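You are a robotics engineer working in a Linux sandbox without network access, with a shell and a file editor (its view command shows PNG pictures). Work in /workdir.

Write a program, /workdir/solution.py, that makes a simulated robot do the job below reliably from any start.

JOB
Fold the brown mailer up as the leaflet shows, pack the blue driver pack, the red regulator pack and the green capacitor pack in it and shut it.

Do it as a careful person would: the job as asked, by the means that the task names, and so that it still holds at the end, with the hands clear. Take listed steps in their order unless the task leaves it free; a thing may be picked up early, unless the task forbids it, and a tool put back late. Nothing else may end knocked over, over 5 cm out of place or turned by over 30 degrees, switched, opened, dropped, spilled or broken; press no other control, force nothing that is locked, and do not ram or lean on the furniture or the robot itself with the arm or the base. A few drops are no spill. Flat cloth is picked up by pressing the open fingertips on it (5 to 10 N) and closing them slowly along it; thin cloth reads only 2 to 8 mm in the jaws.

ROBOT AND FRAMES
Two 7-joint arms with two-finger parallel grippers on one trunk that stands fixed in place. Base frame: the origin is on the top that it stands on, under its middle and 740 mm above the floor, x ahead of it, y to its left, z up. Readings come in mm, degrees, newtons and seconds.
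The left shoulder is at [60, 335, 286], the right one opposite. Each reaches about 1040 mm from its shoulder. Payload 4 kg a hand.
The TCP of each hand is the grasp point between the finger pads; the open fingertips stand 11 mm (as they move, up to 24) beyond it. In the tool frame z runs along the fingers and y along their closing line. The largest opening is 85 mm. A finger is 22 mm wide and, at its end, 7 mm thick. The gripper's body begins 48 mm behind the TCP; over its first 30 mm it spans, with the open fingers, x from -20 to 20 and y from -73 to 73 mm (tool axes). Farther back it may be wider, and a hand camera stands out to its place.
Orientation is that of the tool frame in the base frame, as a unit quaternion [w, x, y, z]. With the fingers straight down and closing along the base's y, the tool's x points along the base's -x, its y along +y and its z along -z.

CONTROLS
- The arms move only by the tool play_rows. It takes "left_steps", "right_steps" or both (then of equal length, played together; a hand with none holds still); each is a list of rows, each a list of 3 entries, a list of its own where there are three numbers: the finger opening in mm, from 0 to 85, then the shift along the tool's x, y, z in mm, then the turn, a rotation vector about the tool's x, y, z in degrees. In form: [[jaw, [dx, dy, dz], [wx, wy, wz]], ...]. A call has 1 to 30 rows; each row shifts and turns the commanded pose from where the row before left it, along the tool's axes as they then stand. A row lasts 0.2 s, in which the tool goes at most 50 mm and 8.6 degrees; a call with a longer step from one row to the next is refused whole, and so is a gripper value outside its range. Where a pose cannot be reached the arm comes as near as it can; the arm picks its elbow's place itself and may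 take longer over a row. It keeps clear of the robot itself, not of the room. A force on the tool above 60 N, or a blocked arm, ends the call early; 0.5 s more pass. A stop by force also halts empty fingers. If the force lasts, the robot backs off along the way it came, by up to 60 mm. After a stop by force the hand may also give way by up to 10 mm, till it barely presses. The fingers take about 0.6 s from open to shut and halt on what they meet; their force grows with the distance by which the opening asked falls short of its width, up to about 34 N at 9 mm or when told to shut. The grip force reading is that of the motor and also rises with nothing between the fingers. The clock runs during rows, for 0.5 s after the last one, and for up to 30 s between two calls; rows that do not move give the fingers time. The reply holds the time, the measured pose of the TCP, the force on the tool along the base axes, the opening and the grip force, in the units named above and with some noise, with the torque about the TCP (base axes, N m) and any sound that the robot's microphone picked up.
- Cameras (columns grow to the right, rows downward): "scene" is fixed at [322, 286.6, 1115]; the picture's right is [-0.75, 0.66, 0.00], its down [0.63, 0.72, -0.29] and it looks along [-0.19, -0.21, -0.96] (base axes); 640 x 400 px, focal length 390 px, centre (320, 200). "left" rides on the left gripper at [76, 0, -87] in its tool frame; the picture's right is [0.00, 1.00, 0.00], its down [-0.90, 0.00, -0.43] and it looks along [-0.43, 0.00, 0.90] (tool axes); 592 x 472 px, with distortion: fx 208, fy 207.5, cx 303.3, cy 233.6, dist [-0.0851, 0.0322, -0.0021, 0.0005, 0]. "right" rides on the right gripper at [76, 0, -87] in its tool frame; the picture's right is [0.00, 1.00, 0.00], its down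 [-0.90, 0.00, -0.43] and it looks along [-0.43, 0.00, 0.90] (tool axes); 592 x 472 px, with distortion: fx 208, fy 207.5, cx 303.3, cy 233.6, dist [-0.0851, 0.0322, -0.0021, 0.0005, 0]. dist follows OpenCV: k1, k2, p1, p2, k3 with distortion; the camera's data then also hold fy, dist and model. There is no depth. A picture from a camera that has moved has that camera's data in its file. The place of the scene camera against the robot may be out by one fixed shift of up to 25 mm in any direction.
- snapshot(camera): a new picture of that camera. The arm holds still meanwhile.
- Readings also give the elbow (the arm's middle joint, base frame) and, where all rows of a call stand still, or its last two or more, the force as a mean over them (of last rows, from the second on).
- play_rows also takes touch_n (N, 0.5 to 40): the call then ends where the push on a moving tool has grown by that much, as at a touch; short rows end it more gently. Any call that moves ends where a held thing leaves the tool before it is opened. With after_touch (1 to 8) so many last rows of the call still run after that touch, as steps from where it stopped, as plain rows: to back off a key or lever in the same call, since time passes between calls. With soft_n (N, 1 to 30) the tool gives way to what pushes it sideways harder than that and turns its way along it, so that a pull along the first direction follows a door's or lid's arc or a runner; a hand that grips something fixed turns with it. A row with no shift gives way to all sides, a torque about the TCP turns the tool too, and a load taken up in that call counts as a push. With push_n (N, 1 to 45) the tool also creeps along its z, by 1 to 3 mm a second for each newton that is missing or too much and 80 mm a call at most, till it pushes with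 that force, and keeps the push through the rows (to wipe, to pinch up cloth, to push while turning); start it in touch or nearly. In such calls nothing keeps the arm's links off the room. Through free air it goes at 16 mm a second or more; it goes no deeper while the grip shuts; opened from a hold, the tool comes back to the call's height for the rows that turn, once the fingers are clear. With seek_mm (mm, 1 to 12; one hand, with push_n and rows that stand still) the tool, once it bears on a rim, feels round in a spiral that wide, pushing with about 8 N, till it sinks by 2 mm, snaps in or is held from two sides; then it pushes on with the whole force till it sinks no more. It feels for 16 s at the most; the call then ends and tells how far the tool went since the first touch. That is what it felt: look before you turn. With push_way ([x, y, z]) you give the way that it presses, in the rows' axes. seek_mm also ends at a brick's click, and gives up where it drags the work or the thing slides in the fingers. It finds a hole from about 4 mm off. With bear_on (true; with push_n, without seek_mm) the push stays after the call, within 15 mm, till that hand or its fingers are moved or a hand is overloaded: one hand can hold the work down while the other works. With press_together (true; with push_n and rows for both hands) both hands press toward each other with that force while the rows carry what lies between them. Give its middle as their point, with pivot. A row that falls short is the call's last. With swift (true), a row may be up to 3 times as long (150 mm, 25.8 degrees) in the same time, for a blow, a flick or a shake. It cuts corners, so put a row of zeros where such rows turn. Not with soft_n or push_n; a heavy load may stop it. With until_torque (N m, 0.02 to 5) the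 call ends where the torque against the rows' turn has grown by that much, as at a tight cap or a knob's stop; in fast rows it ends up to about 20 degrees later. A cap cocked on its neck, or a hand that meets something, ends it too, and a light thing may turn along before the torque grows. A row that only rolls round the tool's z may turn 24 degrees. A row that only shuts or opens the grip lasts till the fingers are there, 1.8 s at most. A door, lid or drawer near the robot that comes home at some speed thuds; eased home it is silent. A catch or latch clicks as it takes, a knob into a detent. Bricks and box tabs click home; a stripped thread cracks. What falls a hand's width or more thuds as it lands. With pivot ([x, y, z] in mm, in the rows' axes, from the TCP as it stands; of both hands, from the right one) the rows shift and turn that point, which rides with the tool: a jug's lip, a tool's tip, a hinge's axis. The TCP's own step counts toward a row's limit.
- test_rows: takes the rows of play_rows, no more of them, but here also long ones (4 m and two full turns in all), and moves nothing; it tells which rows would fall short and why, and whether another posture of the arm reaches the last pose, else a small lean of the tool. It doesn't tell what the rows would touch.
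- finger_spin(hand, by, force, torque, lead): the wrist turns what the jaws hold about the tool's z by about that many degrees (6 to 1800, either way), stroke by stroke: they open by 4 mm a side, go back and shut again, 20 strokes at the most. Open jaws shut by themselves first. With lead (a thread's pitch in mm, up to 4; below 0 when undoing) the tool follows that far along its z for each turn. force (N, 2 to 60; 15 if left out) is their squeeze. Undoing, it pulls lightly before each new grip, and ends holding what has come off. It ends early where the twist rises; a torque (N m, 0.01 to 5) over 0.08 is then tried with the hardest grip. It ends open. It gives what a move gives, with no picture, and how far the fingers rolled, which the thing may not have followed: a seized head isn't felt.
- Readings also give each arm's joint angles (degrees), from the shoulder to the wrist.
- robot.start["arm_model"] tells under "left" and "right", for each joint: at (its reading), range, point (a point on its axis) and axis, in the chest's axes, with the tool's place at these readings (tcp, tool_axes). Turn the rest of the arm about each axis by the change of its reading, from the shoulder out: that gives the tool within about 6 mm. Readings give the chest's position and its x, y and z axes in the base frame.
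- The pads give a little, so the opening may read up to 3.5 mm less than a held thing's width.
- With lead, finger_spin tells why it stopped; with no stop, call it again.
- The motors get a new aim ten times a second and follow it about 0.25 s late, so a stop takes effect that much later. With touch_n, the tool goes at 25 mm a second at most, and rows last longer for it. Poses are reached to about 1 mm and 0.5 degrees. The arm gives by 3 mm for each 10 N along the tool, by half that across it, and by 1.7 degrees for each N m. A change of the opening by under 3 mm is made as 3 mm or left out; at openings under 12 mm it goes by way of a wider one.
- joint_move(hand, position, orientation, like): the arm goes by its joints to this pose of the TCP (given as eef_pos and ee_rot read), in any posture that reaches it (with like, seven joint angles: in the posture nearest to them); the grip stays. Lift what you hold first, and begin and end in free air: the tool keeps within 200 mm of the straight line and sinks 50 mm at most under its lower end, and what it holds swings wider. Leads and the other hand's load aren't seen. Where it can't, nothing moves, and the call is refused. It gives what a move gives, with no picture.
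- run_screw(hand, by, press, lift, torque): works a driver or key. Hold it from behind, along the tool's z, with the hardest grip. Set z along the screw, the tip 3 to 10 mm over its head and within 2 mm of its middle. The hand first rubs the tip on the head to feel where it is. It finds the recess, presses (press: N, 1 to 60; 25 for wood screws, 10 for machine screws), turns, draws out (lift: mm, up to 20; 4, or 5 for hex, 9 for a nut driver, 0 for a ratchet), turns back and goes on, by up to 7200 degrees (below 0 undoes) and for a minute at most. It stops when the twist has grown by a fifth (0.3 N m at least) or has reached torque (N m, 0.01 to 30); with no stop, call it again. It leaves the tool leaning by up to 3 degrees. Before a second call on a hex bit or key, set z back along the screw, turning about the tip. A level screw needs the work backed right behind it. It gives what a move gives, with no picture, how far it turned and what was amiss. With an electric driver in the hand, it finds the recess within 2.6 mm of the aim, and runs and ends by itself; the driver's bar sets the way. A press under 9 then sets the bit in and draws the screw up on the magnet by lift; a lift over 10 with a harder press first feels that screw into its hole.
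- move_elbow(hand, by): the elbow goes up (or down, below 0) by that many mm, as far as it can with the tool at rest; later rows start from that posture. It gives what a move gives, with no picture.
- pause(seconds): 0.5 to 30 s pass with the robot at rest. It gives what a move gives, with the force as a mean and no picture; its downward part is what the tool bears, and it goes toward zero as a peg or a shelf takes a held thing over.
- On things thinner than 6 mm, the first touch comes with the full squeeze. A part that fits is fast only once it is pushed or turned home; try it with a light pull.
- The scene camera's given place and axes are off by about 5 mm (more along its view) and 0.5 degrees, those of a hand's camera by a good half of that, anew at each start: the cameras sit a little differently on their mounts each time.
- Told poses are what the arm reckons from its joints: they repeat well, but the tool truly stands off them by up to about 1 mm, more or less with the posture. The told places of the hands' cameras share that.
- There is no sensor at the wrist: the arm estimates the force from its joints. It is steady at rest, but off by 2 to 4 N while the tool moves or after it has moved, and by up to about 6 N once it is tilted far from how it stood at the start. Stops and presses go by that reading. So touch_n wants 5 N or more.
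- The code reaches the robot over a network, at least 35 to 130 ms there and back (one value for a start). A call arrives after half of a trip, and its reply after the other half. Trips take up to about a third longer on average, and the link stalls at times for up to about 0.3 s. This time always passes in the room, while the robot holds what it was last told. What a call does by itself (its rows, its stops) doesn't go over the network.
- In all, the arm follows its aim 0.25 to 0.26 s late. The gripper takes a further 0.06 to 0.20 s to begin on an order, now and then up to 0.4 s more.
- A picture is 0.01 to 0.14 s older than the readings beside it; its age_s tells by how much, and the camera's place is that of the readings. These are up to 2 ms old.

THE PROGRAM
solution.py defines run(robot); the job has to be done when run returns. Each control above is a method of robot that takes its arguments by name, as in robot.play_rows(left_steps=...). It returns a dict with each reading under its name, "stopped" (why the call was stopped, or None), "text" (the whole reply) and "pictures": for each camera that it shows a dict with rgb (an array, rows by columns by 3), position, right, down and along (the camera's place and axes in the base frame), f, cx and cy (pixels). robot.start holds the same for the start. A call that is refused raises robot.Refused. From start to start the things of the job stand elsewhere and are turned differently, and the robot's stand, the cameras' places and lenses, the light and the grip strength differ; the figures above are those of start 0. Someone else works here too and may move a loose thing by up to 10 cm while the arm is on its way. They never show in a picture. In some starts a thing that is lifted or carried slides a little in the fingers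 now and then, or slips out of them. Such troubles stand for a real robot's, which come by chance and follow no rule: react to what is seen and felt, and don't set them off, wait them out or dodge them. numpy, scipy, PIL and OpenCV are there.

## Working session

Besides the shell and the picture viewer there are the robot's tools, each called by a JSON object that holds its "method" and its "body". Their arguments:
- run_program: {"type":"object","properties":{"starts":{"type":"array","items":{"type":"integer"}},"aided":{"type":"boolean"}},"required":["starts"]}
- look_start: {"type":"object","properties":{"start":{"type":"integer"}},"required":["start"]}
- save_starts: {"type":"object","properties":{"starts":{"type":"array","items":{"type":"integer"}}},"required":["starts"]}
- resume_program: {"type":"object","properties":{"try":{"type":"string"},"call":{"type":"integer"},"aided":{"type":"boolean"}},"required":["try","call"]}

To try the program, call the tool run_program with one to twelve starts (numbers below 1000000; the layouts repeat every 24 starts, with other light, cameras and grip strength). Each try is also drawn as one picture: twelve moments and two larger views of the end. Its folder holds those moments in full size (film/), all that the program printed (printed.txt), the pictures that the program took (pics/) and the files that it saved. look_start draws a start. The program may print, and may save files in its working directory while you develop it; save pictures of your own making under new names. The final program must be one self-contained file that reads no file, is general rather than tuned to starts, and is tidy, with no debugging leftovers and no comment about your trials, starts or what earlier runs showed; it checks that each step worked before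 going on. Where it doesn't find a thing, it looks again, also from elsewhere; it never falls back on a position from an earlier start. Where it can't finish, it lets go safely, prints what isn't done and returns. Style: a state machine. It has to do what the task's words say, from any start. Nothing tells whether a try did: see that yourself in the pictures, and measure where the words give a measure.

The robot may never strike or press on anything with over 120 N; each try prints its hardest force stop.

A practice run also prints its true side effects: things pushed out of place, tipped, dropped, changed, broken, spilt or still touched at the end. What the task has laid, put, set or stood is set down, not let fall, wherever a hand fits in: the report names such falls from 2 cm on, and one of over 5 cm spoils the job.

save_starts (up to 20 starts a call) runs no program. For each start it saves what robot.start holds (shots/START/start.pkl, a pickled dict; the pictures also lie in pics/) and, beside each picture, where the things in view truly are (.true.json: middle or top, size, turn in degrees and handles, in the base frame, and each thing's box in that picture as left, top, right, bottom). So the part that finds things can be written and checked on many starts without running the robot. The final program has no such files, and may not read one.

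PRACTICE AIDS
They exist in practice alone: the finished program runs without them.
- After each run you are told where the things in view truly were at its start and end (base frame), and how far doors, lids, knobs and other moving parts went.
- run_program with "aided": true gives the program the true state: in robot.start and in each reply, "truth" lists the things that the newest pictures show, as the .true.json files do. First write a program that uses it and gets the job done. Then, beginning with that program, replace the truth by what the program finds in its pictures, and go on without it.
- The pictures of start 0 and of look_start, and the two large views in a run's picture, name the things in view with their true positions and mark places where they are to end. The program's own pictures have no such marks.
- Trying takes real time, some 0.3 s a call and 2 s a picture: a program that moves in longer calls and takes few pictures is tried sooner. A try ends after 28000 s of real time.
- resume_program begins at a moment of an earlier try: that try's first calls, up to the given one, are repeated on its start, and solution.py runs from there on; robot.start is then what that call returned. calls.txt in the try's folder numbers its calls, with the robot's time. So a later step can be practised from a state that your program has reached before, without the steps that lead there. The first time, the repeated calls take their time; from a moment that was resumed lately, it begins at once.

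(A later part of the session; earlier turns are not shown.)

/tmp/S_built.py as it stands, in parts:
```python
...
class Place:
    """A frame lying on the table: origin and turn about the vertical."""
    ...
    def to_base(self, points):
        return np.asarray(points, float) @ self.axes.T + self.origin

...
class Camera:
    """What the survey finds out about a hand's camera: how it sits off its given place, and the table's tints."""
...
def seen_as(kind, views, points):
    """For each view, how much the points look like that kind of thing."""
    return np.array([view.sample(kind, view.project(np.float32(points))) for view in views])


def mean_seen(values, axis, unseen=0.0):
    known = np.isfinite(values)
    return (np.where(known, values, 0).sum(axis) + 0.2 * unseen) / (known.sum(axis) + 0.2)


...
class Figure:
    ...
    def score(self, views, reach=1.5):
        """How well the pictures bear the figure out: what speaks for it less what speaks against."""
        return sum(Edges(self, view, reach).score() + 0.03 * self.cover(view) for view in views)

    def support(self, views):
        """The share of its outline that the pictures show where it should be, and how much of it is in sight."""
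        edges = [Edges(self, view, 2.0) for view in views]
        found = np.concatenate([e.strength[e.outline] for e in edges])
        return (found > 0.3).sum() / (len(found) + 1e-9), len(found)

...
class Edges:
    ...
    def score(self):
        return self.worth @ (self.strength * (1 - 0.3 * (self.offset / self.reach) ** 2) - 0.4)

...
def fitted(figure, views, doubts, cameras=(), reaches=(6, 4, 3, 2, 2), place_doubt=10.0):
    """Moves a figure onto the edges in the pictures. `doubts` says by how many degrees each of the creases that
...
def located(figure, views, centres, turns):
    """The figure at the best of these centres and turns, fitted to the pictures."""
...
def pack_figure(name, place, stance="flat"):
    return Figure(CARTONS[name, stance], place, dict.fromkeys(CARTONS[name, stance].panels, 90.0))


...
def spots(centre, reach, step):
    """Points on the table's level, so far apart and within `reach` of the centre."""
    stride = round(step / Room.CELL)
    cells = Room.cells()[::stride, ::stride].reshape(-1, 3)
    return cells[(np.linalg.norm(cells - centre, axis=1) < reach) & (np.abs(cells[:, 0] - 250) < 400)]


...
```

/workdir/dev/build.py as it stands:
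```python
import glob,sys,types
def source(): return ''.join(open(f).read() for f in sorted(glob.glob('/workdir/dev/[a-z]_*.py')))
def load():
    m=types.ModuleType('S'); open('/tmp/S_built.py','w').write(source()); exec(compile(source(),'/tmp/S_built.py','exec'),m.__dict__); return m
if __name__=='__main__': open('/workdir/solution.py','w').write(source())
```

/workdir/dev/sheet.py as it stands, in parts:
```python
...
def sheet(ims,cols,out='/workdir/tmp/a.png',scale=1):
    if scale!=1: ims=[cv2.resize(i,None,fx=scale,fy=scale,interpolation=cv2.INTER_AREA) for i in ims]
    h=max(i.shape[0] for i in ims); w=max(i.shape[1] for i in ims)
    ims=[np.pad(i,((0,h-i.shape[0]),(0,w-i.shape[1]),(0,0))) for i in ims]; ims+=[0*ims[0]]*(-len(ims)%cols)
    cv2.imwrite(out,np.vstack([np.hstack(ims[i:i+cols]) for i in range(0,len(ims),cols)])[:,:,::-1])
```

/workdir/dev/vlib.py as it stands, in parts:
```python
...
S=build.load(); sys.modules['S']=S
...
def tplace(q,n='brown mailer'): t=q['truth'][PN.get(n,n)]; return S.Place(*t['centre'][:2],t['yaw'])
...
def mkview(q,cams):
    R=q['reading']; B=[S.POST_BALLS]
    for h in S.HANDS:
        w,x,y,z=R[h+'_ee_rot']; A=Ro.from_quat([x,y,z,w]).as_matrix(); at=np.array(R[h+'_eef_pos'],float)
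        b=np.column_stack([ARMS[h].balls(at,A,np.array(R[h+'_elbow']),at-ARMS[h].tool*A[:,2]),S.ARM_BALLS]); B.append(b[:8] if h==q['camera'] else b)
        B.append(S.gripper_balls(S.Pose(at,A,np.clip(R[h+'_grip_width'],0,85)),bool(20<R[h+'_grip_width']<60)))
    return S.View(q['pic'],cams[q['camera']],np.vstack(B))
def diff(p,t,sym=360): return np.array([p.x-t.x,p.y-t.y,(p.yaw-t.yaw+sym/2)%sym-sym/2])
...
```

```bash
cd /workdir; cat dev/e_vision.py; cat dev/vlib.py; cat tmp/v.py
```

```text
# ---------------------------------------------------------------- seeing

MOUNT_DOUBT = vec(2.5, 2.5, 2.5, 0.3, 0.3, 0.3)
POST_BALLS = np.array([(0, 0, z, 55 if z < 100 else 32) for z in range(20, 700, 30)]
                      + [(60, 330 * side, z, 52) for side in (1, -1) for z in range(20, 330, 40)], float)


def gripper_balls(pose, laden):
    """Balls (x, y, z, radius) that cover a hand's fingers, and its load."""
    fingers = [(0, side * (pose.jaw / 2 + y), tip_reach(pose.jaw) - z, radius)
               for side in (1, -1) for y, z, radius in ((4, 9, 16), (5, 23, 17), (12, 41, 24))]
    balls = np.array(fingers + [(0, y, -65, 31) for y in range(-56, 57, 28)] + [(0, 0, 12, 56)] * laden)
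    return np.column_stack([pose.at + balls[:, :3] @ pose.axes.T, balls[:, 3]])


def ramp(values, start, end):
    return np.clip((values - start) / (end - start), 0, 1)


def tints(rgb):
    """Red and blue against green, on a scale that shade does not change."""
    logs = np.log(np.float32(rgb) + 6)
    return logs[..., ::2] - logs[..., 1:2]


# How much a pixel looks like each thing, by its red and blue tints against the table's.
LIKENESS = {
    "table": lambda r, b: ramp(np.hypot(r, b), 0.15, 0.07),
    "floor": lambda r, b: ramp(b - r, -0.12, -0.04) * ramp(b, 0.08, 0.15),
    "card": lambda r, b: ramp(r, 0.08, 0.32) * ramp(b, 0.12, 0.0),
    "pack": lambda r, b: ramp(np.hypot(r, b), 0.05, 0.2) * ramp(np.hypot(r - 0.39, b + 0.09), 0.05, 0.2),
    "red": lambda r, b: ramp(r, 0.35, 0.65) * ramp(b, -0.1, 0.0),
    "green": lambda r, b: ramp(r + b, -0.08, -0.28) * ramp(r, 0.15, 0.0),
    "pale green": lambda r, b: ramp(r, 0.2, 0.08) * ramp(r + b, 0.25, 0.1),
    "blue": lambda r, b: ramp(b - r, 0.1, 0.3) * ramp(b, 0.15, 0.3),
}


class Camera:
    """What the survey finds out about a hand's camera: how it sits off its given place, and the table's tints."""

    def __init__(self):
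        self.mount, self.table = np.zeros(6), None

    def balance(self, views):
        red, blue = np.vstack([view.tints[view.clear] for view in views]).T
        green = (red < -0.1) & (red + blue < -0.28)
        self.table = np.float32([np.median(red[green]), np.median(blue[green])])


class View:
    """One picture, halved if it is taken from close by; what the balls (x, y, z, radius) hide is left out."""

    def __init__(self, picture, camera, balls):
        scale = 0.5 if picture["position"][2] < 290 else 1.0
        rgb = cv2.resize(np.float32(picture["rgb"]), None, fx=scale, fy=scale, interpolation=cv2.INTER_AREA)
        self.camera, self.images, self.dimmest = camera, {"rgb": rgb}, 20 * scale
        self.tints = cv2.GaussianBlur(tints(rgb), (3, 3), 0.6)
        self.given = np.array(picture["position"], float), np.array([picture[k] for k in ("right", "down", "along")], float)
        self.focal, self.centre = scale * vec(picture["f"], picture["fy"]), scale * (vec(picture["cx"], picture["cy"]) + 0.5) - 0.5
        self.dist = np.array(picture["dist"], float)
        rows, columns = self.tints.shape[:2]
        pixels = np.stack(np.meshgrid(np.arange(1.5, columns, 4), np.arange(1.5, rows, 4)), -1)
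        rays = cv2.undistortPoints(((pixels - self.centre) / self.focal).reshape(-1, 1, 2), np.eye(3), self.dist)[:, 0]
        rays = np.column_stack([rays, np.ones(len(rays))])
        centres = (balls[:, :3] - self.given[0]) @ self.given[1].T
        ahead = np.maximum(rays / np.linalg.norm(rays, axis=1, keepdims=True) @ centres.T, 0)
        clear = (dot(centres, centres) - ahead ** 2 > balls[:, 3] ** 2).all(1)
        self.clear = clear.reshape(pixels.shape[:2]).repeat(4, 0).repeat(4, 1)[:rows, :columns]

    def frame(self):
        (origin, axes), mount = self.given, self.camera.mount
        return origin + mount[:3] @ axes, cv2.Rodrigues(np.radians(mount[3:]))[0] @ axes

    def project(self, points):
        origin, axes = self.frame()
        x, y, z = np.moveaxis((points - origin.astype(points.dtype)) @ axes.T.astype(points.dtype), -1, 0)
        x, y = (np.clip(t / np.maximum(z, 1), -2.5, 2.5) for t in (x, y))
        (k1, k2, p1, p2, k3), square = self.dist.tolist(), x * x + y * y
        scale = 1 + square * (k1 + square * (k2 + square * k3)) + 2 * (p1 * y + p2 * x)
        return np.stack([x * scale + p2 * square, y * scale + p1 * square], -1) * self.focal + self.centre

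    def image(self, kind):
        """The picture, or its likeness to a kind of thing; that is not a number where the view is hidden."""
        if kind not in self.images:
            likeness = LIKENESS[kind](*np.moveaxis(self.tints - self.camera.table, -1, 0))
            self.images[kind] = np.float32(np.where(self.clear & (self.images["rgb"][..., 1] > self.dimmest), likeness, np.nan))
        return self.images[kind]

    def sample(self, kind, pixels):
        flat = np.float32(pixels).reshape(-1, 2)
        padded = np.pad(flat, ((0, 1000 - len(flat) % 1000), (0, 0))).reshape(-1, 1000, 2)
        values = cv2.remap(self.image(kind), padded, None, cv2.INTER_LINEAR, borderValue=np.nan)
        return values.reshape(-1, *values.shape[2:])[:len(flat)].reshape(*pixels.shape[:-1], *values.shape[2:])


def seen_as(kind, views, points):
    """For each view, how much the points look like that kind of thing."""
    return np.array([view.sample(kind, view.project(np.float32(points))) for view in views])


def mean_seen(values, axis, unseen=0.0):
    known = np.isfinite(values)
    return (np.where(known, values, 0).sum(axis) + 0.2 * unseen) / (known.sum(axis) + 0.2)


class Body:
    """A thing folded from flat panels, with points along all their edges. `colour` tells it from other things
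    and `kind` from its background; `core` are points that lie on it however it is turned."""

    def __init__(self, panels, kind, colour, core, step):
        self.panels, self.kind, self.colour, self.core, self.step = panels, kind, colour, np.array(core, float), step
        self.sheet, rows = np.full((700, 700), 255, np.uint8), []
        for index, (_, _, _, outline) in enumerate(panels.values()):
            corners = np.array(outline, float)
            cv2.fillPoly(self.sheet, [np.int32(np.rint(corners[:, ::-1])) + 350], index)
            sense = np.sign(cv2.contourArea(np.float32(corners), oriented=True))
            for a, b in zip(corners, np.roll(corners, -1, 0)):
                count, out = round(np.linalg.norm(b - a) / step), sense * np.cross(unit([*(b - a), 0]), EZ)
                rows += [[index, *(a + (i + 0.5) / count * (b - a)), CARD / 2, *out] for i in range(count)]
        rows = np.array(rows)
        self.panel, self.points, self.out = rows[:, 0].astype(int), rows[:, 1:4], rows[:, 4:]


class Figure:
    """A body at a place and with its creases at given angles."""

    def __init__(self, body, place, angles):
        self.body, self.place, self.angles = body, place, angles
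        axes, shifts = zip(*panel_frames(angles, body.panels).values())
        self.axes, self.shifts = place.axes @ np.array(axes), place.to_base(shifts)
        self.points = np.einsum("nij,nj->ni", self.axes[body.panel], body.points) + self.shifts[body.panel]
        self.out = np.einsum("nij,nj->ni", self.axes[body.panel], body.out)
        self.normals = self.axes[body.panel, :, 2]

    def cast(self, origin, points):
        """The distance from `origin` to the first panel on the way to each point, and that panel's number."""
        rays = (points - origin) / np.linalg.norm(points - origin, axis=1, keepdims=True) @ self.axes
        start = (origin - self.shifts)[:, None] @ self.axes
        depth = (CARD / 2 - start[..., 2]) / np.where(np.abs(rays[..., 2]) > 1e-6, rays[..., 2], 1e-6)
        i, j = (np.clip(start[..., k] + depth * rays[..., k] + 350.5, 0, 699).astype(int) for k in (0, 1))
        depth[self.body.sheet[i, j] != np.arange(len(depth))[:, None]] = np.inf
        return depth.min(0), depth.argmin(0)

    def cover(self, view):
        """The pixels within the figure that look like it, less those that do not."""
        mask = np.zeros(view.clear.shape, np.uint8)
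        for pixels in np.split(view.project(self.points), np.flatnonzero(np.diff(self.body.panel)) + 1):
            cv2.fillPoly(mask, [np.int32(8 * pixels)], 1, shift=3)
        return np.nansum(2 * view.image(self.body.kind)[mask > 0] - 1)

    def score(self, views, reach=1.5):
        """How well the pictures bear the figure out: what speaks for it less what speaks against."""
        return sum(Edges(self, view, reach).score() + 0.03 * self.cover(view) for view in views)

    def support(self, views):
        """The share of its outline that the pictures show where it should be, and how much of it is in sight."""
        edges = [Edges(self, view, 2.0) for view in views]
        found = np.concatenate([e.strength[e.outline] for e in edges])
        return (found > 0.3).sum() / (len(found) + 1e-9), len(found)

    def borne_out(self, views, share):
        found, count = self.support(views)
        return found >= share and count >= 25

    def colourful(self, views):
        """Whether its colour shows on it."""
        points = (self.points - 2 * self.body.step * self.out)[self.points[:, 2] >= self.points[:, 2].max() - 0.1]
        return mean_seen(seen_as(self.body.colour, views, points), None) > 0.15


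class Edges:
    """The edges of a figure that one view should show, each matched with the likeliest edge in the
    picture within `reach` pixels. Edges between two of its own panels count less than its outline."""

    def __init__(self, figure, view, reach):
        origin, self.view = view.frame()[0], view
        far = np.linalg.norm(figure.points - origin, axis=1)
        sight = (figure.points - origin) / far[:, None]
        facing = dot(figure.normals, sight)
        across = figure.out * np.abs(facing)[:, None] - figure.normals * (dot(figure.out, sight) * np.sign(facing))[:, None]
        across /= np.linalg.norm(across, axis=1, keepdims=True) + 1e-9
        rim = across * (CARD / 2 * np.abs(dot(figure.normals, across)))[:, None]
        beyond, neighbour = figure.cast(origin, figure.points + rim + across * (2 * far / view.focal[0])[:, None])
        rim = np.where(np.isinf(beyond)[:, None], rim, -CARD / 2 * np.sign(facing)[:, None] * figure.normals)
        kept = np.flatnonzero((figure.cast(origin, figure.points - 1.5 * figure.out)[1] == figure.body.panel) & (beyond > far - 10)
                              & ((beyond > far + 10) | (np.abs(dot(figure.axes[neighbour, :, 2], figure.normals)) < 0.8)))
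        points = figure.points[kept] + rim[kept]
        pixels = view.project(points)
        along = view.project(points + np.cross(figure.normals, figure.out)[kept]) - pixels
        ways = along[:, ::-1] * (1, -1) / (np.linalg.norm(along, axis=1, keepdims=True) + 1e-9)
        ways *= np.sign(((view.project(points + across[kept]) - pixels) * ways).sum(1, keepdims=True))
        offsets = np.arange(-reach - 2, reach + 2.1, 0.5)
        lines = pixels[:, None] + offsets[:, None] * ways[:, None]
        like = view.sample(figure.body.kind, lines)
        seen = np.isfinite(like).all(1)
        like, rgb, outline = like[seen], view.sample("rgb", lines[seen]), np.isinf(beyond[kept[seen]])
        step = rgb[:, 4:-2] - rgb[:, 2:-4]
        contrast = np.sqrt(dot(step, step)) / (rgb[:, 3:-3].mean(2) + 40)
        if figure.body is MAILER:
            redness = rgb[outline, :, 0] - rgb[outline, :, 1]
            contrast[outline] = (redness[:, 1:-5] - redness[:, 5:-1]) / 70
        likely = np.where(outline[:, None], ramp(like[:, :-6] - like[:, 6:], 0, 0.6), like[:, :-6])
        response = contrast * likely
        peak = 1 + (response[:, 1:-1] * (1 - 0.5 * (offsets[4:-4] / reach) ** 2)).argmax(1)
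        low, mid, high = (contrast[np.arange(len(peak)), peak + k] for k in (-1, 0, 1))
        self.offset = offsets[peak + 3] + 0.5 * np.clip((high - low) / np.maximum(2 * (2 * mid - low - high), 1e-3), -1, 1)
        self.strength = ramp(mid, 0.03, 0.18) * likely[np.arange(len(peak)), peak]
        self.index, self.rim, self.ways, self.outline = kept[seen], rim[kept[seen]], ways[seen], outline
        self.pixels = pixels[seen] + self.offset[:, None] * self.ways
        self.reach, self.worth = reach, np.where(outline, 1.0, 0.4)

    def score(self):
        return self.worth @ (self.strength * (1 - 0.3 * (self.offset / self.reach) ** 2) - 0.4)

    def misses(self, figure):
        return ((self.view.project(figure.points[self.index] + self.rim) - self.pixels) * self.ways).sum(1)


def fitted(figure, views, doubts, cameras=(), reaches=(6, 4, 3, 2, 2), place_doubt=10.0):
    """Moves a figure onto the edges in the pictures. `doubts` says by how many degrees each of the creases that
    may change could be off; the mounts of `cameras` are fitted along with it."""
    def figure_of(values):
        for camera, mount in zip(cameras, values[3 + len(doubts):].reshape(-1, 6)):
            camera.mount = mount
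        return Figure(figure.body, Place(*values[:3]), {**figure.angles, **dict(zip(doubts, values[3:]))})

    def misses(values):
        moved = figure_of(values)
        return np.concatenate([e.misses(moved) for e in edges])

    values = start = np.concatenate([[figure.place.x, figure.place.y, figure.place.yaw],
                                     [figure.angles[name] for name in doubts], *[camera.mount for camera in cameras]])
    doubt = np.concatenate([place_doubt * vec(1, 1, 0.6), list(doubts.values()), *[MOUNT_DOUBT for _ in cameras]])
    for reach in reaches:
        moved = figure_of(values)
        edges = [Edges(moved, view, reach) for view in views]
        miss, trust = misses(values), np.concatenate([e.strength * e.worth ** 2 for e in edges])
        slopes = np.column_stack([(misses(values + step) - miss) / 0.05 for step in 0.05 * np.eye(len(values))])
        change = np.zeros(len(values))
        for _ in range(4):
            weighted = slopes.T * trust / (1 + ((miss + slopes @ change) / (0.35 * reach)) ** 2)
            change = -np.linalg.solve(weighted @ slopes + np.diag(doubt ** -2), weighted @ miss + (values - start) / doubt ** 2)
        values = values + change
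    return figure_of(values)


def located(figure, views, centres, turns):
    """The figure at the best of these centres and turns, fitted to the pictures."""
    body, local = figure.body, Figure(figure.body, Place(0, 0, 0), figure.angles)
    inside, outside = local.points - 2 * body.step * local.out, local.points + 3 * body.step * local.out
    outside = outside[cKDTree(np.vstack([local.points, inside])[:, :2]).query(outside[:, :2])[0] > 2.8 * body.step]
    inside, outside = (points[::len(points) // 70 + 1] for points in (inside, outside))
    centres = centres[np.argsort(-mean_seen(seen_as(body.colour, views, centres[:, None] + body.core), (0, 2)))[:250]]
    sites = Sites([(x, y, yaw) for x, y, _ in centres for yaw in turns])
    worth = (mean_seen(mean_seen(seen_as(body.colour, views, sites.points(inside)), 0, 0.3), 1)
             - 0.6 * mean_seen(mean_seen(seen_as(body.kind, views, sites.points(outside)), 0, 0.3), 1))
    figures = []
    for _ in range(5):
        row = sites.rows[worth.argmax()]
        figures.append(fitted(Figure(body, Place(*row), figure.angles), views, {}, reaches=(8, 6, 4, 3, 2)))
        worth[(np.abs(sites.rows[:, :2] - row[:2]).max(1) < 25) & (np.abs(wrap(sites.rows[:, 2] - row[2])) < 25)] = -1
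    return max(figures, key=lambda found: found.score(views, 2.0))


def loose_creases(angles):
    """The creases that have been bent and are not held square by a rolled side wall."""
    rolled = [side for side in (1, -1) if angles["inner", side] == 90]
    held = [*product(("front ear", "back ear", *SIDE_PANELS), rolled), *["front"] * (len(rolled) == 2)]
    return [name for name, angle in angles.items() if angle != 0 and name not in held]


def squared(angles):
    """The angles with those that a rolled side wall fixes set square."""
    rolled = [side for side in (1, -1) if angles["outer", side] > 80 and sum(angles[name, side] for name in SIDE_PANELS) > 255]
    return {**angles, **dict.fromkeys(product(("front ear", "back ear", *SIDE_PANELS), rolled), 90.0)}


def unfolded(figure, views, outcomes):
    """The mailer after a step. Each outcome is a guess at the creases that the step bends, the first being the
    hoped one; they are tried over their whole range, though leaving the hope takes some evidence."""
    def bent(trial, angles):
        return Figure(MAILER, trial.place, {**trial.angles, **angles})

    def worth(trial, reach):
        doubt = sum(min(abs(trial.angles[name] - angle) / 5, 5) for name, angle in outcomes[0].items())
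        return trial.score(views, reach) - doubt + 5 * min(trial.points[:, 2].min() + 3, 0)

    figures = []
    for outcome in outcomes:
        trial = fitted(bent(figure, outcome), views, {}, reaches=(6, 4), place_doubt=1.0)
        loose = loose_creases({**trial.angles, **{name: angle or 1 for name, angle in outcome.items()}})
        for name in 2 * [name for name in outcome if name in loose and name[0] not in SIDE_PANELS]:
            trial = max((bent(trial, {name: angle}) for angle in range(-40, 126, 5)), key=lambda t: worth(t, 3.0))
        doubts = {name: 8.0 if name in outcome else 3.0 for name in loose}
        figures.append(fitted(trial, views, doubts, reaches=(4, 3, 2, 2)))
    return max(figures, key=lambda trial: worth(trial, 1.5))


MAILER = Body(PANELS, "card", "card", [(r * cos(a), r * sin(a), CARD) for a in range(0, 360, 30) for r in (50, 115)], 7)
STANCES = {"flat": [0, 1, 2], "on edge": [0, 2, 1], "on end": [1, 2, 0]}
CARTONS = {(name, stance): Body(carton_panels(size[order]), "pack", name,
                                [(12 * cos(a), 12 * sin(a), 22) for a in range(0, 360, 90)], 4)
           for name, size in PACKS.items() for stance, order in STANCES.items()}


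def pack_figure(name, place, stance="flat"):
    return Figure(CARTONS[name, stance], place, dict.fromkeys(CARTONS[name, stance].panels, 90.0))
# offline helpers for the vision (dev only)
import os,sys; os.environ['OMP_NUM_THREADS']=os.environ['OPENBLAS_NUM_THREADS']='1'
from sheet import *
import build,time
from scipy.spatial.transform import Rotation as Ro
cv2.setNumThreads(1)
S=build.load(); sys.modules['S']=S
np.set_printoptions(precision=1,suppress=True,linewidth=200)
PN={'red':'red regulator pack','green':'green capacitor pack','blue':'blue driver pack'}
TN={'front wall':'front','back wall':'back','lid':'lid','tuck flap':'flap'}
for w,s in(('left',-1),('right',1)):
    for a,b in(('front ear','front ear'),('back ear','back ear'),('outer wall','outer'),('wall top','top'),('inner wall','inner'),('lid wing','wing')): TN[w+' '+a]=(b,s)
def short(k): return {'front':'F','back':'B','lid':'L','flap':'T'}[k] if isinstance(k,str) else ''.join(w[0] for w in k[0].split())+'+-'[k[1]<0]
def tplace(q,n='brown mailer'): t=q['truth'][PN.get(n,n)]; return S.Place(*t['centre'][:2],t['yaw'])
def tangles(q): return {v:q['truth'].get('brown mailer '+k,{'now':0})['now'] for k,v in TN.items()}
ST=pickle.load(open('/workdir/shots/0/start.pkl','rb')); ARMS={h:S.Arm(h,ST) for h in S.HANDS}
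def mkview(q,cams):
    R=q['reading']; B=[S.POST_BALLS]
    for h in S.HANDS:
        w,x,y,z=R[h+'_ee_rot']; A=Ro.from_quat([x,y,z,w]).as_matrix(); at=np.array(R[h+'_eef_pos'],float)
        b=np.column_stack([ARMS[h].balls(at,A,np.array(R[h+'_elbow']),at-ARMS[h].tool*A[:,2]),S.ARM_BALLS]); B.append(b[:8] if h==q['camera'] else b)
        B.append(S.gripper_balls(S.Pose(at,A,np.clip(R[h+'_grip_width'],0,85)),bool(20<R[h+'_grip_width']<60)))
    return S.View(q['pic'],cams[q['camera']],np.vstack(B))
def diff(p,t,sym=360): return np.array([p.x-t.x,p.y-t.y,(p.yaw-t.yaw+sym/2)%sym-sym/2])
def draw(fig,v,scale=3,half=110,reach=2):
    e=S.Edges(fig,v,reach); im=v.images['rgb'].copy(); im[~v.clear]*=0.5; im=cv2.resize(np.uint8(im),None,fx=scale,fy=scale,interpolation=cv2.INTER_CUBIC)
    for p,s,o in zip(v.project(fig.points[e.index]+e.rim),e.strength,e.outline):
        cv2.circle(im,tuple(np.int32((p+.5)*scale)),1,((0,255,0) if o else (0,255,255)) if s>0.3 else ((255,0,0) if o else (255,0,255)),-1)
    u,w=np.int32(np.clip(v.project(fig.points).mean(0),half,(592-half,472-half))*scale); h=half*scale
    return im[w-h:w+h,u-h:u+h]
import glob
def bench(run,t):
    fs=glob.glob('/workdir/runs/%s/state_*.pkl'%run); f=min(fs,key=lambda f:abs(float(f.split('_')[-1][:-4])-t))
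    d=pickle.load(open(f,'rb'))[0]; j=S.Job.__new__(S.Job); j.__dict__.update(d)
    if 'room' not in d: j.room=pickle.load(open('/workdir/runs/%s/room.pkl'%run,'rb'))
    return j
import sys,pickle,glob; sys.path.insert(0,'/workdir/dev')
from sheet import *
import cv2
run=sys.argv[1]; ims=[]
for t in sys.argv[2:]:
    if t.startswith('f'): ims.append(cv2.resize(cv2.imread(glob.glob(f'runs/{run}/film/{t[1:]}*')[0])[:,:,::-1],(592,472))); continue
    p=pickle.load(open(sorted(glob.glob(f'runs/{run}/pic_{t}*'))[0],'rb')); ims.append(p['pic']['rgb'])
sheet(ims,3 if len(ims)!=4 else 2,scale=0.8)
```

```bash
cd /workdir; cat dev/a_geom.py; sed -n 1,107p dev/b_kin.py
```

```text
import re
from collections import Counter
from itertools import groupby, product

import cv2
import numpy as np
from scipy import ndimage, sparse
from scipy.sparse.csgraph import dijkstra
from scipy.spatial import cKDTree
from scipy.spatial.transform import Rotation

HANDS = ("left", "right")
OTHER = {"left": "right", "right": "left"}
SIDE = {"left": 1, "right": -1}
EX, EY, EZ = np.eye(3)


# ---------------------------------------------------------------- geometry

def vec(*values):
    return np.array(values, float)


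def unit(v):
    return np.asarray(v, float) / np.linalg.norm(v)


def dot(a, b):
    return a[..., 0] * b[..., 0] + a[..., 1] * b[..., 1] + a[..., 2] * b[..., 2]


def turn(axis, degrees):
    return Rotation.from_rotvec(unit(axis) * np.radians(degrees)).as_matrix()


def cos(degrees):
    return np.cos(np.radians(degrees))


def sin(degrees):
    return np.sin(np.radians(degrees))


def wrap(degrees):
    return degrees - 360.0 * np.rint(degrees / 360.0)


def upright(camera_side):
    """Tool orientation with the fingers straight down and the camera on the given side."""
    x = unit([camera_side[0], camera_side[1], 0.0])
    return np.column_stack([x, np.cross(-EZ, x), -EZ])


def lean(toward, degrees):
    """Rotation that tips the wrist of an upright hand toward a level direction."""
    return turn(np.cross(EZ, toward), degrees)


class Place:
    """A frame lying on the table: origin and turn about the vertical."""

    def __init__(self, x, y, yaw):
        self.x, self.y, self.yaw = float(x), float(y), float(yaw)
        self.origin = vec(x, y, 0)
        self.axes = turn(EZ, yaw)

    def to_base(self, points):
        return np.asarray(points, float) @ self.axes.T + self.origin

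    def from_base(self, points):
        return (np.asarray(points, float) - self.origin) @ self.axes

    def poses(self, path):
        return [Pose(self.to_base(p.at), self.axes @ p.axes, p.jaw, p.rows) for p in path]

    def near(self, other, distance, degrees):
        return np.linalg.norm(self.origin - other.origin) < distance and abs(wrap(self.yaw - other.yaw)) < degrees

    def __repr__(self):
        return f"({self.x:.1f}, {self.y:.1f}, {self.yaw:.1f} deg)"


class Pose:
    """A waypoint of a hand: TCP, tool axes, opening, and the least number of rows to get there."""

    def __init__(self, at, axes, jaw, rows=1):
        self.at, self.axes, self.jaw, self.rows = np.asarray(at, float), axes, float(jaw), rows

    def moved(self, shift=(0, 0, 0), jaw=None, rows=1):
        return Pose(self.at + np.asarray(shift, float), self.axes, self.jaw if jaw is None else jaw, rows)

    def back(self, distance, jaw=None, rows=1):
        return self.moved(-distance * self.axes[:, 2], jaw, rows)

    def raised(self, height):
        return self.moved((0, 0, max(0.0, height - self.at[2])))

    def swung(self, axis, centre, degrees, rows=1):
        spin = turn(axis, degrees)
        return Pose(centre + spin @ (self.at - centre), spin @ self.axes, self.jaw, rows)

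    def kept(self, seconds):
        return self.moved(rows=round(5 * seconds))


FINGER_HALF_WIDTH = 11.0
FINGER_THICKNESS = 7.5


def tip_reach(jaw):
    """How far the fingertips stand beyond the TCP at this opening."""
    return np.sqrt(57.15 ** 2 - (jaw / 2 - 5.3) ** 2) - 32.9


def tip_corners(axes, jaw, finger=None):
    """Corners of the fingertips' ends from the TCP; `finger` is a direction that picks one of the two."""
    sides = (-1, 1) if finger is None else (np.sign(axes[:, 1] @ finger),)
    corners = [(sx * FINGER_HALF_WIDTH, sy * (jaw / 2 + t), tip_reach(jaw))
               for sx in (-1, 1) for sy in sides for t in (0, FINGER_THICKNESS)]
    return np.array(corners) @ axes.T


def tip_at(point, axes, jaw=0.0, toward=(), finger=None, rows=1):
    """The pose that puts the middle of the fingertip at `point`, or, along each of the
    mutually square directions in `toward`, its foremost corner."""
    corners = tip_corners(axes, jaw, finger)
    offset = corners.mean(0)
    for direction in toward:
        offset = offset + direction * ((corners @ direction).max() - offset @ direction)
    return Pose(np.asarray(point, float) - offset, axes, jaw, rows)


def angle_between(a, b):
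    return np.degrees(np.arccos(np.clip((np.sum(a.axes * b.axes) - 1) / 2, -1, 1)))


def between(a, b, share):
    spin = Rotation.from_matrix(a.axes.T @ b.axes).as_rotvec()
    return Pose(a.at + share * (b.at - a.at), a.axes @ Rotation.from_rotvec(share * spin).as_matrix(),
                a.jaw + share * (b.jaw - a.jaw))


def spread(start, path, step, swing):
    """The path cut into steps of at most `step` mm and `swing` degrees."""
    poses = []
    for goal in path:
        angle = angle_between(start, goal)
        count = int(max(goal.rows, np.ceil(np.linalg.norm(goal.at - start.at) / step), np.ceil(angle / swing)))
        for i in range(1, count + 1):
            poses.append(between(start, goal, i / count).moved(jaw=goal.jaw))
        start = goal
    return poses



# ---------------------------------------------------------------- arm model

SWIVELS = np.float32([0, -15, 15, -30, 30])
HAND_BALLS = np.float32([(0, 0, -250, 48), (0, 0, -200, 48), (0, 0, -155, 46), (-12, 0, -105, 46), (65, 0, -160, 42),
                         (72, 0, -105, 34), (0, 40, -65, 30), (0, -40, -65, 30), (0, 0, -30, 28), (0, 0, 8, 15)])
ARM_BALLS = np.float32([*[55] * 4, *[50] * 4, *HAND_BALLS[:, 3]])


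def bearing(y, x):
    return np.degrees(np.arctan2(y, x))


def unwound(angles, period):
    """Angles along the last axis with their jumps by whole periods taken out."""
    jumps = np.rint(np.diff(angles, prepend=angles[..., :1]) / period)
    return angles - period * np.cumsum(jumps, -1)


class Arm:
    """Shoulder-elbow-wrist model of one arm, for choosing among ways to do a step."""

    def __init__(self, hand, start):
        model = start["arm_model"][hand]
        points = np.array(model["point"]) + np.array(start["chest position"])
        tcp = np.array(model["tcp"]) + np.array(start["chest position"])
        self.hand, self.refused = hand, []
        self.shoulder = np.float32([points[0][0], points[0][1], points[1][2]])
        self.upper, self.fore, self.tool = (float(np.linalg.norm(b - a)) for a, b in
                                            ((points[1], points[3]), (points[3], points[5]), (points[5], tcp)))
        self.limits = [float(high) for _, high in model["range"]]
        self.mirror = -float(np.sign(model["axis"][0][2]))
        x, y, _ = np.array(model["tool_axes"]) @ (points[5] - points[3])
        self.roll_zero = 90.0 * round((model["at"][6] * self.mirror - bearing(y, -x)) / 90.0 + 2 * (model["at"][5] < 0))

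    def follow(self, at, axes):
        """For m paths of n poses each: the least slack to the joints' limits (degrees) with the best
        swivel of the elbow, and the joint angles, elbows and wrists along the way."""
        at, axes = np.float32(at), np.float32(axes)
        wrist = at - self.tool * axes[..., 2]
        reach = np.sqrt(dot(wrist - self.shoulder, wrist - self.shoulder))
        along = (wrist - self.shoulder) / reach[..., None]
        left = np.stack([-along[..., 1], along[..., 0], 0 * reach], -1) / np.hypot(along[..., :1], along[..., 1:2])
        up = np.cross(along, left)
        first, second = (np.arccos(np.clip((a ** 2 + reach ** 2 - b ** 2) / (2 * a * reach), -1, 1))
                         for a, b in ((self.upper, self.fore), (self.fore, self.upper)))
        bend, c, s = np.degrees(first + second), np.cos(second), np.sin(second)
        rise, sway = cos(SWIVELS)[:, None, None], sin(SWIVELS)[:, None, None]
        x, y, z = ([dot(axes[..., i], way) for way in (along, up, left)] for i in range(3))
        fore_x, fore_y, fore_z = (c * t[0] - s * (rise * t[1] + sway * t[2]) for t in (x, y, z))
        plain = bearing(rise * z[2] - sway * z[1], -c * (rise * z[1] + sway * z[2]) - s * z[0])
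        roll = unwound(plain, 180)
        roll -= 180 * np.sign(roll[..., :1]) * (np.abs(roll[..., :1]) > 125)
        flips = np.rint((roll - plain) / 180)
        pitch = np.degrees(np.arccos(np.clip(fore_z, -1, 1)))
        spin = unwound(wrap(bearing(fore_y, -fore_x) + self.roll_zero + 180 * flips), 360)
        slack = np.minimum.reduce([self.limits[4] - np.abs(roll), self.limits[5] - pitch, self.limits[6] - np.abs(spin),
                                   75 - np.abs(np.diff(roll, prepend=roll[..., :1]))]).min(2)
        slack = np.minimum(slack, np.minimum(2 * (self.limits[3] - bend), bend - 10).min(1)) - np.abs(SWIVELS)[:, None] / 4
        best = np.minimum(slack, 25).argmax(0)
        pick = best, np.arange(len(at))
        out = rise[best] * up + sway[best] * left
        upper = np.cos(first)[..., None] * along + np.sin(first)[..., None] * out
        joints = np.stack([*self.shoulder_joints(upper, np.cross(out, along)), bend, self.mirror * roll[pick],
                           pitch[pick] * (1 - 2 * (flips[pick] % 2)), self.mirror * spin[pick]], -1)
        return slack[pick], joints, self.shoulder + self.upper * upper, wrist

    def shoulder_joints(self, upper, hinge):
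        """The first three joint angles, from the directions of the upper arm and of the elbow's axis."""
        across = upper[..., 0] * hinge[..., 1] - upper[..., 1] * hinge[..., 0]
        sign = np.where(across < 0, -1, 1)
        return (-self.mirror * bearing(sign * upper[..., 1], sign * upper[..., 0]),
                sign * np.degrees(np.arccos(np.clip(upper[..., 2], -1, 1))),
                self.mirror * bearing(sign * hinge[..., 2], sign * across))

    def balls(self, at, axes, elbow, wrist):
        """Centres of the balls (radii in ARM_BALLS) that cover the arm and its hand."""
        upper = [self.shoulder + share * (elbow - self.shoulder) for share in (0.4, 0.6, 0.8, 1.0)]
        fore = [elbow + share * (wrist - elbow) for share in (0.25, 0.5, 0.75, 1.0)]
        hand = at[..., None, :] + HAND_BALLS[:, :3] @ np.swapaxes(axes, -1, -2)
        return np.concatenate([np.stack(upper + fore, -2), hand], -2, dtype=np.float32)


def postures(joints):
    """This posture, its twin with the shoulder turned half round, and one with the elbow straight up;
    first the one that leaves the shoulder most room on the way down."""
    first, second, third = joints[:3]
    twin, level = [wrap(first + 180), -second, wrap(third + 180)], [first - third, second, 0]
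    order = [twin, level, joints[:3]] if second < 0 and abs(third) > 40 else [joints[:3], level, twin]
    return [np.concatenate([shoulder, joints[3:]]) for shoulder in order]


def sampled(path):
    """Places and axes along a path, at fairly even steps and at its lowest and most leaning."""
    poses, dense = path[:1], spread(path[0], [p.moved() for p in path[1:]], 110.0, 20.0)
    marked = [min(dense, key=lambda p: p.at[2]), max(dense, key=lambda p: p.axes[2, 2]), dense[-1]]
    for pose in dense:
        if pose in marked or np.linalg.norm(pose.at - poses[-1].at) / 40 + angle_between(pose, poses[-1]) / 12 > 1:
            poses.append(pose)
    return np.array([p.at for p in poses]), np.array([p.axes for p in poses])


def gap(centres, radii, other_centres, other_radii):
    """Least distance between two sets of balls, over the last two axes of each."""
    apart = np.sqrt(sum((centres[..., :, None, i] - other_centres[..., None, :, i]) ** 2 for i in range(3)))
    return (apart - radii[:, None] - other_radii).min((-1, -2))
```

```bash
cd /workdir; cat > tmp/close.py <<'E'
import sys; sys.path.insert(0,'/workdir/dev')
from vlib import *
ims=[]
for d in sorted(glob.glob('runs/063_*')):
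    for f in sorted(glob.glob(d+'/pic_*.pkl')):
        q=pickle.load(open(f,'rb'))
        if not(isinstance(q['tag'],tuple) and q['tag'][0]=='pack'): continue
        R=q['reading']; h=q['camera']
        if R[h+'_eef_pos'][2]>60: continue
        n=q['tag'][1]; cams={}
        for k,(m,t) in q['cams'].items(): c=S.Camera(); c.mount,c.table=m,t; cams[k]=c
        v=mkview(q,cams); p=tplace(q,n); L,W,H=S.PACKS[n]
        out=[]
        for dx in(0,12,-12,25,-25,50,-50):
            pl=S.Place(*p.to_base([dx,0,0])[:2],p.yaw)
            pts=pl.to_base([(x,y,H) for x in np.arange(-L/2+4,L/2-3,3) for y in np.arange(-W/2+3,W/2-2,3)])
            bare=S.seen_as('table',[v],pts); 
            out.append('%.2f/%.0f'%(S.mean_seen(bare,None),100*np.isfinite(bare).mean()))
        print(d[-3:],q['t'],n,*out)
        if len(ims)<12 and (d.endswith('178') or len(ims)<9): ims.append(q['pic']['rgb'])
sheet(ims,4,scale=0.55)
E
dev/py tmp/close.py
```

```text
178 66.7 green 0.41/93 0.35/79 0.44/76 0.26/58 0.54/56 0.57/32 0.78/24
178 102.6 green 0.38/91 0.32/76 0.40/77 0.24/56 0.49/57 0.61/29 0.76/26
178 138.8 green 0.41/92 0.35/77 0.43/76 0.25/57 0.53/55 0.64/32 0.77/22
178 175.2 green 0.45/94 0.39/77 0.47/79 0.30/58 0.58/58 0.66/35 0.82/29
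178 211.0 blue 0.00/62 0.00/72 0.00/53 0.07/82 0.00/41 0.27/91 0.00/26
178 684.6 red 0.00/100 0.12/100 0.00/92 0.31/100 0.03/86 0.68/100 0.30/77
178 722.4 red 0.00/100 0.11/100 0.00/87 0.30/100 0.00/66 0.65/100 0.01/31
178 759.5 green 0.24/100 0.31/100 0.25/100 0.45/100 0.27/95 0.75/100 0.45/95
178 799.2 blue 0.00/76 0.00/83 0.04/66 0.06/88 0.10/56 0.26/92 0.29/34
179 584.2 red 0.00/75 0.05/75 0.07/84 0.31/74 0.08/77 0.73/79 0.19/43
179 627.4 green 0.42/100 0.34/100 0.55/100 0.37/100 0.67/100 0.49/98 0.87/100
179 671.8 blue 0.00/91 0.00/78 0.10/97 0.00/64 0.24/99 0.00/38 0.52/100
180 499.3 red 0.00/57 0.00/40 0.00/65 0.00/23 0.05/76 0.00/1 0.23/57
180 542.5 green 0.04/98 0.03/85 0.05/81 0.02/65 0.09/60 0.00/24 0.07/33
180 573.4 green 0.15/100 0.17/100 0.16/85 0.33/100 0.22/70 0.68/100 0.47/65
180 620.4 blue 0.00/99 0.07/99 0.02/93 0.22/99 0.04/81 0.48/99 0.01/52
181 560.8 red 0.00/100 0.00/89 0.07/100 0.04/77 0.26/100 0.18/49 0.62/100
181 609.6 green 0.10/99 0.16/99 0.19/100 0.28/95 0.37/100 0.46/58 0.69/100
181 657.4 blue 0.00/94 0.01/88 0.06/94 0.01/72 0.23/93 0.02/52 0.50/95
182 62.9 green 0.06/99 0.10/91 0.04/100 0.14/73 0.06/97 0.27/33 0.09/81
182 544.0 red 0.00/100 0.00/90 0.04/100 0.04/86 0.23/100 0.25/77 0.59/100
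182 592.0 green 0.42/100 0.33/98 0.52/100 0.32/90 0.67/100 0.53/79 0.87/100
182 636.0 blue 0.00/100 0.00/98 0.03/100 0.02/97 0.17/100 0.27/95 0.44/100
183 560.2 red 0.00/77 0.12/77 0.12/78 0.36/77 0.26/80 0.67/95 0.34/53
183 597.8 green 0.31/100 0.27/100 0.36/100 0.29/100 0.51/100 0.51/98 0.78/100
183 639.5 blue 0.00/94 0.01/88 0.08/96 0.01/74 0.23/99 0.02/46 0.48/100
184 69.5 red 0.00/100 0.01/99 0.00/95 0.15/99 0.00/84 0.46/90 0.00/54
185 513.6 red 0.00/70 0.05/69 0.08/78 0.30/70 0.07/64 0.74/77 0.15/37
185 548.5 red 0.00/80 0.05/79 0.06/87 0.27/81 0.05/69 0.67/84 0.15/36
185 582.8 green 0.23/67 0.22/77 0.29/51 0.32/85 0.41/29 0.48/84 0.53/10
185 630.3 blue 0.00/98 0.00/99 0.00/98 0.04/100 0.04/97 0.31/100 0.32/97
```

View /workdir/tmp/a.png

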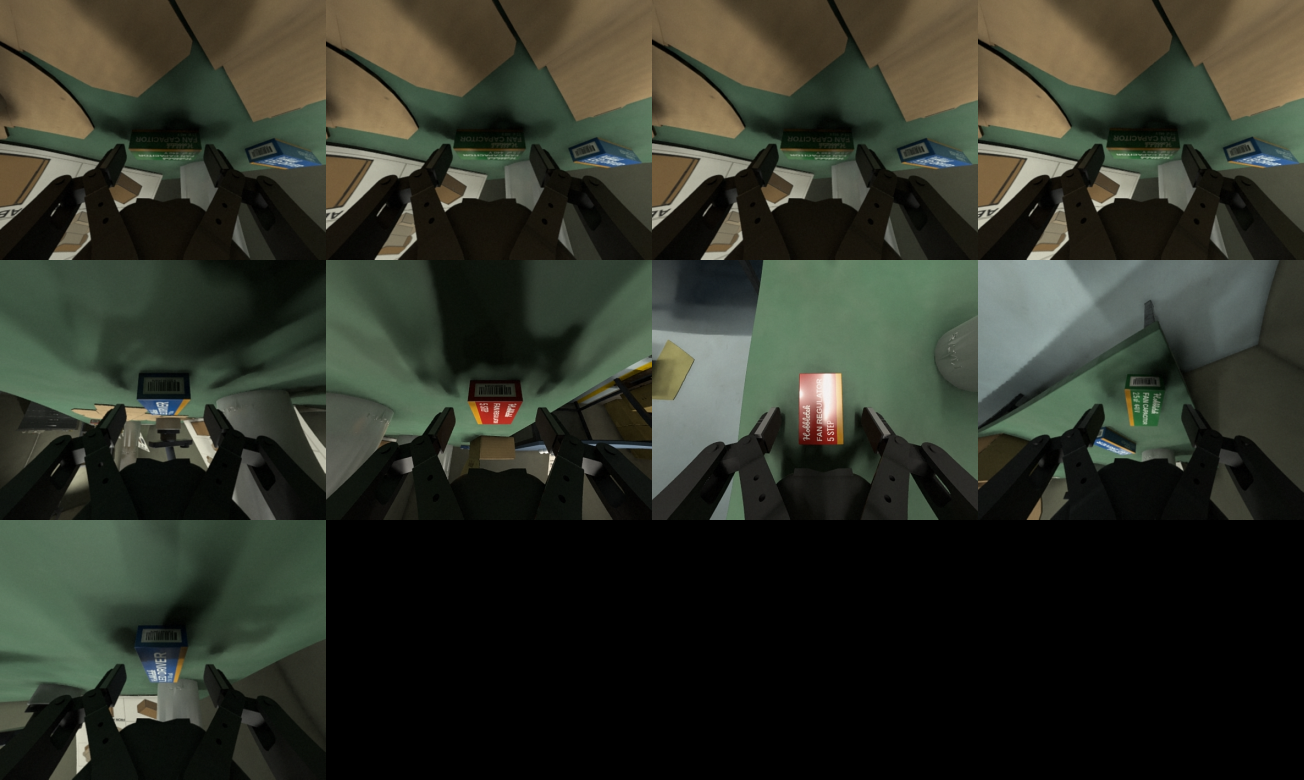

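```bash
cd /workdir; cat > tmp/close2.py <<'E'
import sys; sys.path.insert(0,'/workdir/dev')
from vlib import *
for d in sorted(glob.glob('runs/063_*')):
    for f in sorted(glob.glob(d+'/pic_*.pkl')):
        q=pickle.load(open(f,'rb'))
        if not(isinstance(q['tag'],tuple) and q['tag'][0]=='pack'): continue
        R=q['reading']; h=q['camera']
        if R[h+'_eef_pos'][2]>60: continue
        n=q['tag'][1]; cams={}
        for k,(m,t) in q['cams'].items(): c=S.Camera(); c.mount,c.table=m,t; cams[k]=c
        V=[mkview(q,cams)]; p=tplace(q,n); out=[]
        for dx in(0,25,-25,45,-45):
            pl=S.Place(*p.to_base([dx,0,0])[:2],p.yaw)
            a=S.fitted(S.pack_figure(n,pl),V,{},reaches=(4,3,2),place_doubt=2.0)
            b=S.located(a,V,S.spots(pl.origin,70,10),range(0,180,12))
            e=diff(b.place,p,180)
            out.append('| %.2f %3.0f>%.2f %3.0f d%2.0f'%(a.support(V)[0],a.score(V,2.0),b.support(V)[0],b.score(V,2.0),np.hypot(*e[:2])))
        print(d[-3:],n[0],*out)
E
dev/py tmp/close2.py
```

```text
178 g | 0.84  35>0.64  33 d14 | 0.42  11>0.64  33 d14 | 0.41  12>0.64  33 d14 | 0.22 -16>0.64  33 d14 | 0.09 -18>0.64  33 d14
178 g | 0.83  37>0.97  40 d 9 | 0.42   9>0.97  40 d 9 | 0.21   7>0.97  40 d 9 | 0.33 -13>0.97  40 d 9 | 0.19 -19>0.97  40 d 9
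178 g | 0.86  38>0.85  39 d10 | 0.48  16>0.85  39 d10 | 0.36  11>0.85  39 d10 | 0.31 -16>0.85  39 d10 | 0.06 -20>0.85  39 d10
178 g | 0.92  41>0.86  41 d 9 | 0.46   9>0.86  41 d 9 | 0.45  12>0.86  41 d 9 | 0.29 -16>0.86  41 d 9 | 0.15 -22>0.86  41 d 9
178 b | 1.00  38>1.00  38 d 2 | 0.61 -14>1.00  38 d 2 | 0.67  23>1.00  38 d 2 | 0.43 -108>1.00  36 d 4 | 0.82  25>1.00  38 d 2
178 r | 1.00  56>1.00  56 d 4 | 0.62  33>1.00  56 d 4 | 0.41   3>1.00  56 d 4 | 0.39  13>1.00  56 d 4 | 0.25   1>1.00  56 d 4
178 r | 0.73  77>0.73  77 d 1 | 0.21  11>0.73  77 d 1 | 0.51  48>0.73  77 d 1 | 0.10 -31>0.73  77 d 1 | 0.30  24>0.73  77 d 1
178 g | 0.98  55>0.98  55 d 1 | 0.60  15>0.98  55 d 1 | 0.50   9>0.98  55 d 1 | 0.38  -4>0.98  55 d 1 | 0.44 -12>0.98  55 d 1
178 b | 1.00  63>1.00  64 d 2 | 0.57  21>1.00  64 d 2 | 0.76  44>1.00  64 d 2 | 0.39 -64>1.00  64 d 2 | 0.53  21>1.00  64 d 2
179 r | 0.97  81>0.97  79 d 1 | 0.29  -8>0.97  79 d 1 | 0.74  42>0.97  79 d 1 | 0.23 -54>0.97  79 d 1 | 0.50  31>0.97  79 d 1
179 g | 0.76  15>0.85  16 d 3 | 0.45 -16>0.85  16 d 3 | 0.55  -4>0.85  16 d 3 | 0.33 -59>0.85  16 d 3 | 0.33 -16>0.84  16 d 2
179 b | 1.00  92>1.00  93 d 1 | 0.55  52>1.00  93 d 1 | 0.58  42>1.00  93 d 1 | 0.68  43>1.00  93 d 1 | 0.39   2>1.00  93 d 1
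180 r | 1.00  36>1.00  36 d 1 | 0.80  27>1.00  36 d 1 | 0.62  21>1.00  36 d 1 | 0.47  14>1.00  36 d 1 | 0.27 -28>1.00  36 d 1
180 g | 0.81  37>0.81  37 d 6 | 0.50  10>0.81  37 d 6 | 0.46  12>0.81  37 d 6 | 0.31   0>0.81  37 d 6 | 0.37   2>0.84  38 d 5
180 g | 1.00  39>0.91  40 d 4 | 0.60  17>0.91  40 d 4 | 0.39  -8>0.91  40 d 4 | 0.42   0>0.91  40 d 4 | 0.43  -5>0.91  40 d 4
180 b | 0.94  93>0.96  90 d 6 | 0.42  27>0.96  90 d 6 | 0.74  63>0.96  90 d 6 | 0.26 -27>0.96  90 d 6 | 0.69  47>0.96  90 d 6
181 r | 1.00  49>1.00  49 d 0 | 0.62  21>1.00  49 d 0 | 0.61  29>1.00  49 d 0 | 0.31 -13>1.00  49 d 0 | 0.41  15>1.00  49 d 0
181 g | 0.92  47>0.72  44 d 4 | 0.56  21>0.72  44 d 4 | 0.24 -12>0.72  44 d 4 | 0.47  13>0.72  44 d 4 | 0.24 -39>0.72  44 d 4
181 b | 0.86  86>0.88  87 d 5 | 0.74  62>0.88  87 d 5 | 0.29  19>0.88  87 d 5 | 0.81  47>0.88  87 d 5 | 0.29 -23>0.88  87 d 5
182 g | 0.90  19>0.62   8 d40 | 0.78  11>0.62   8 d40 | 0.76  15>0.86  15 d17 | 0.71   4>0.62   8 d40 | 0.75  14>0.88  20 d 3
182 r | 1.00  54>1.00  54 d 2 | 0.45  12>1.00  54 d 2 | 0.77  35>1.00  54 d 2 | 0.31   6>1.00  54 d 2 | 0.40  16>1.00  54 d 2
182 g | 0.80  14>0.91  17 d 2 | 0.53 -12>0.91  17 d 2 | 0.58   4>0.91  17 d 2 | 0.31 -52>0.91  17 d 2 | 0.36  -9>0.87  17 d 3
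182 b | 0.98  75>0.95  76 d 2 | 0.54  10>0.95  76 d 2 | 0.79  46>0.95  76 d 2 | 0.40 -61>0.95  76 d 2 | 0.49  21>0.95  76 d 2
183 r | 0.89  70>0.90  64 d 8 | 0.30  -7>0.90  64 d 8 | 0.57  27>0.90  64 d 8 | 0.29 -45>0.90  64 d 8 | 0.66  22>0.90  64 d 8
183 g | 0.90  26>0.94  29 d 2 | 0.49  -9>0.94  29 d 2 | 0.60  13>0.94  29 d 2 | 0.31 -59>0.94  29 d 2 | 0.37  -3>0.94  29 d 2
183 b | 1.00  94>0.96  88 d 6 | 0.57  57>0.96  88 d 6 | 0.43  24>0.96  88 d 6 | 0.54  41>0.96  88 d 6 | 0.29 -27>0.96  88 d 6
184 r | 0.98  49>1.00  48 d 3 | 0.82  25>1.00  48 d 3 | 0.73  27>1.00  48 d 1 | 0.75  13>1.00  48 d 3 | 0.46   7>0.98  48 d 3
185 r | 1.00  77>1.00  78 d 3 | 0.27  -6>1.00  78 d 3 | 0.81  49>1.00  78 d 3 | 0.20 -67>1.00  78 d 3 | 0.55  30>1.00  78 d 3
185 r | 0.96  80>0.96  80 d 3 | 0.29  -4>0.96  80 d 3 | 0.64  52>0.96  80 d 3 | 0.24 -62>0.96  79 d 3 | 0.56  33>0.96  80 d 3
185 g | 0.78  10>0.94  20 d 4 | 0.49  -2>0.94  20 d 4 | 0.56   3>0.94  20 d 4 | 0.31 -33>0.94  20 d 4 | 0.76   7>0.94  20 d 4
185 b | 0.95  73>0.95  74 d 2 | 0.80  51>0.95  74 d 2 | 0.45   5>0.95  74 d 2 | 0.53  26>0.95  74 d 2 | 0.29 -66>0.97  74 d 2
```

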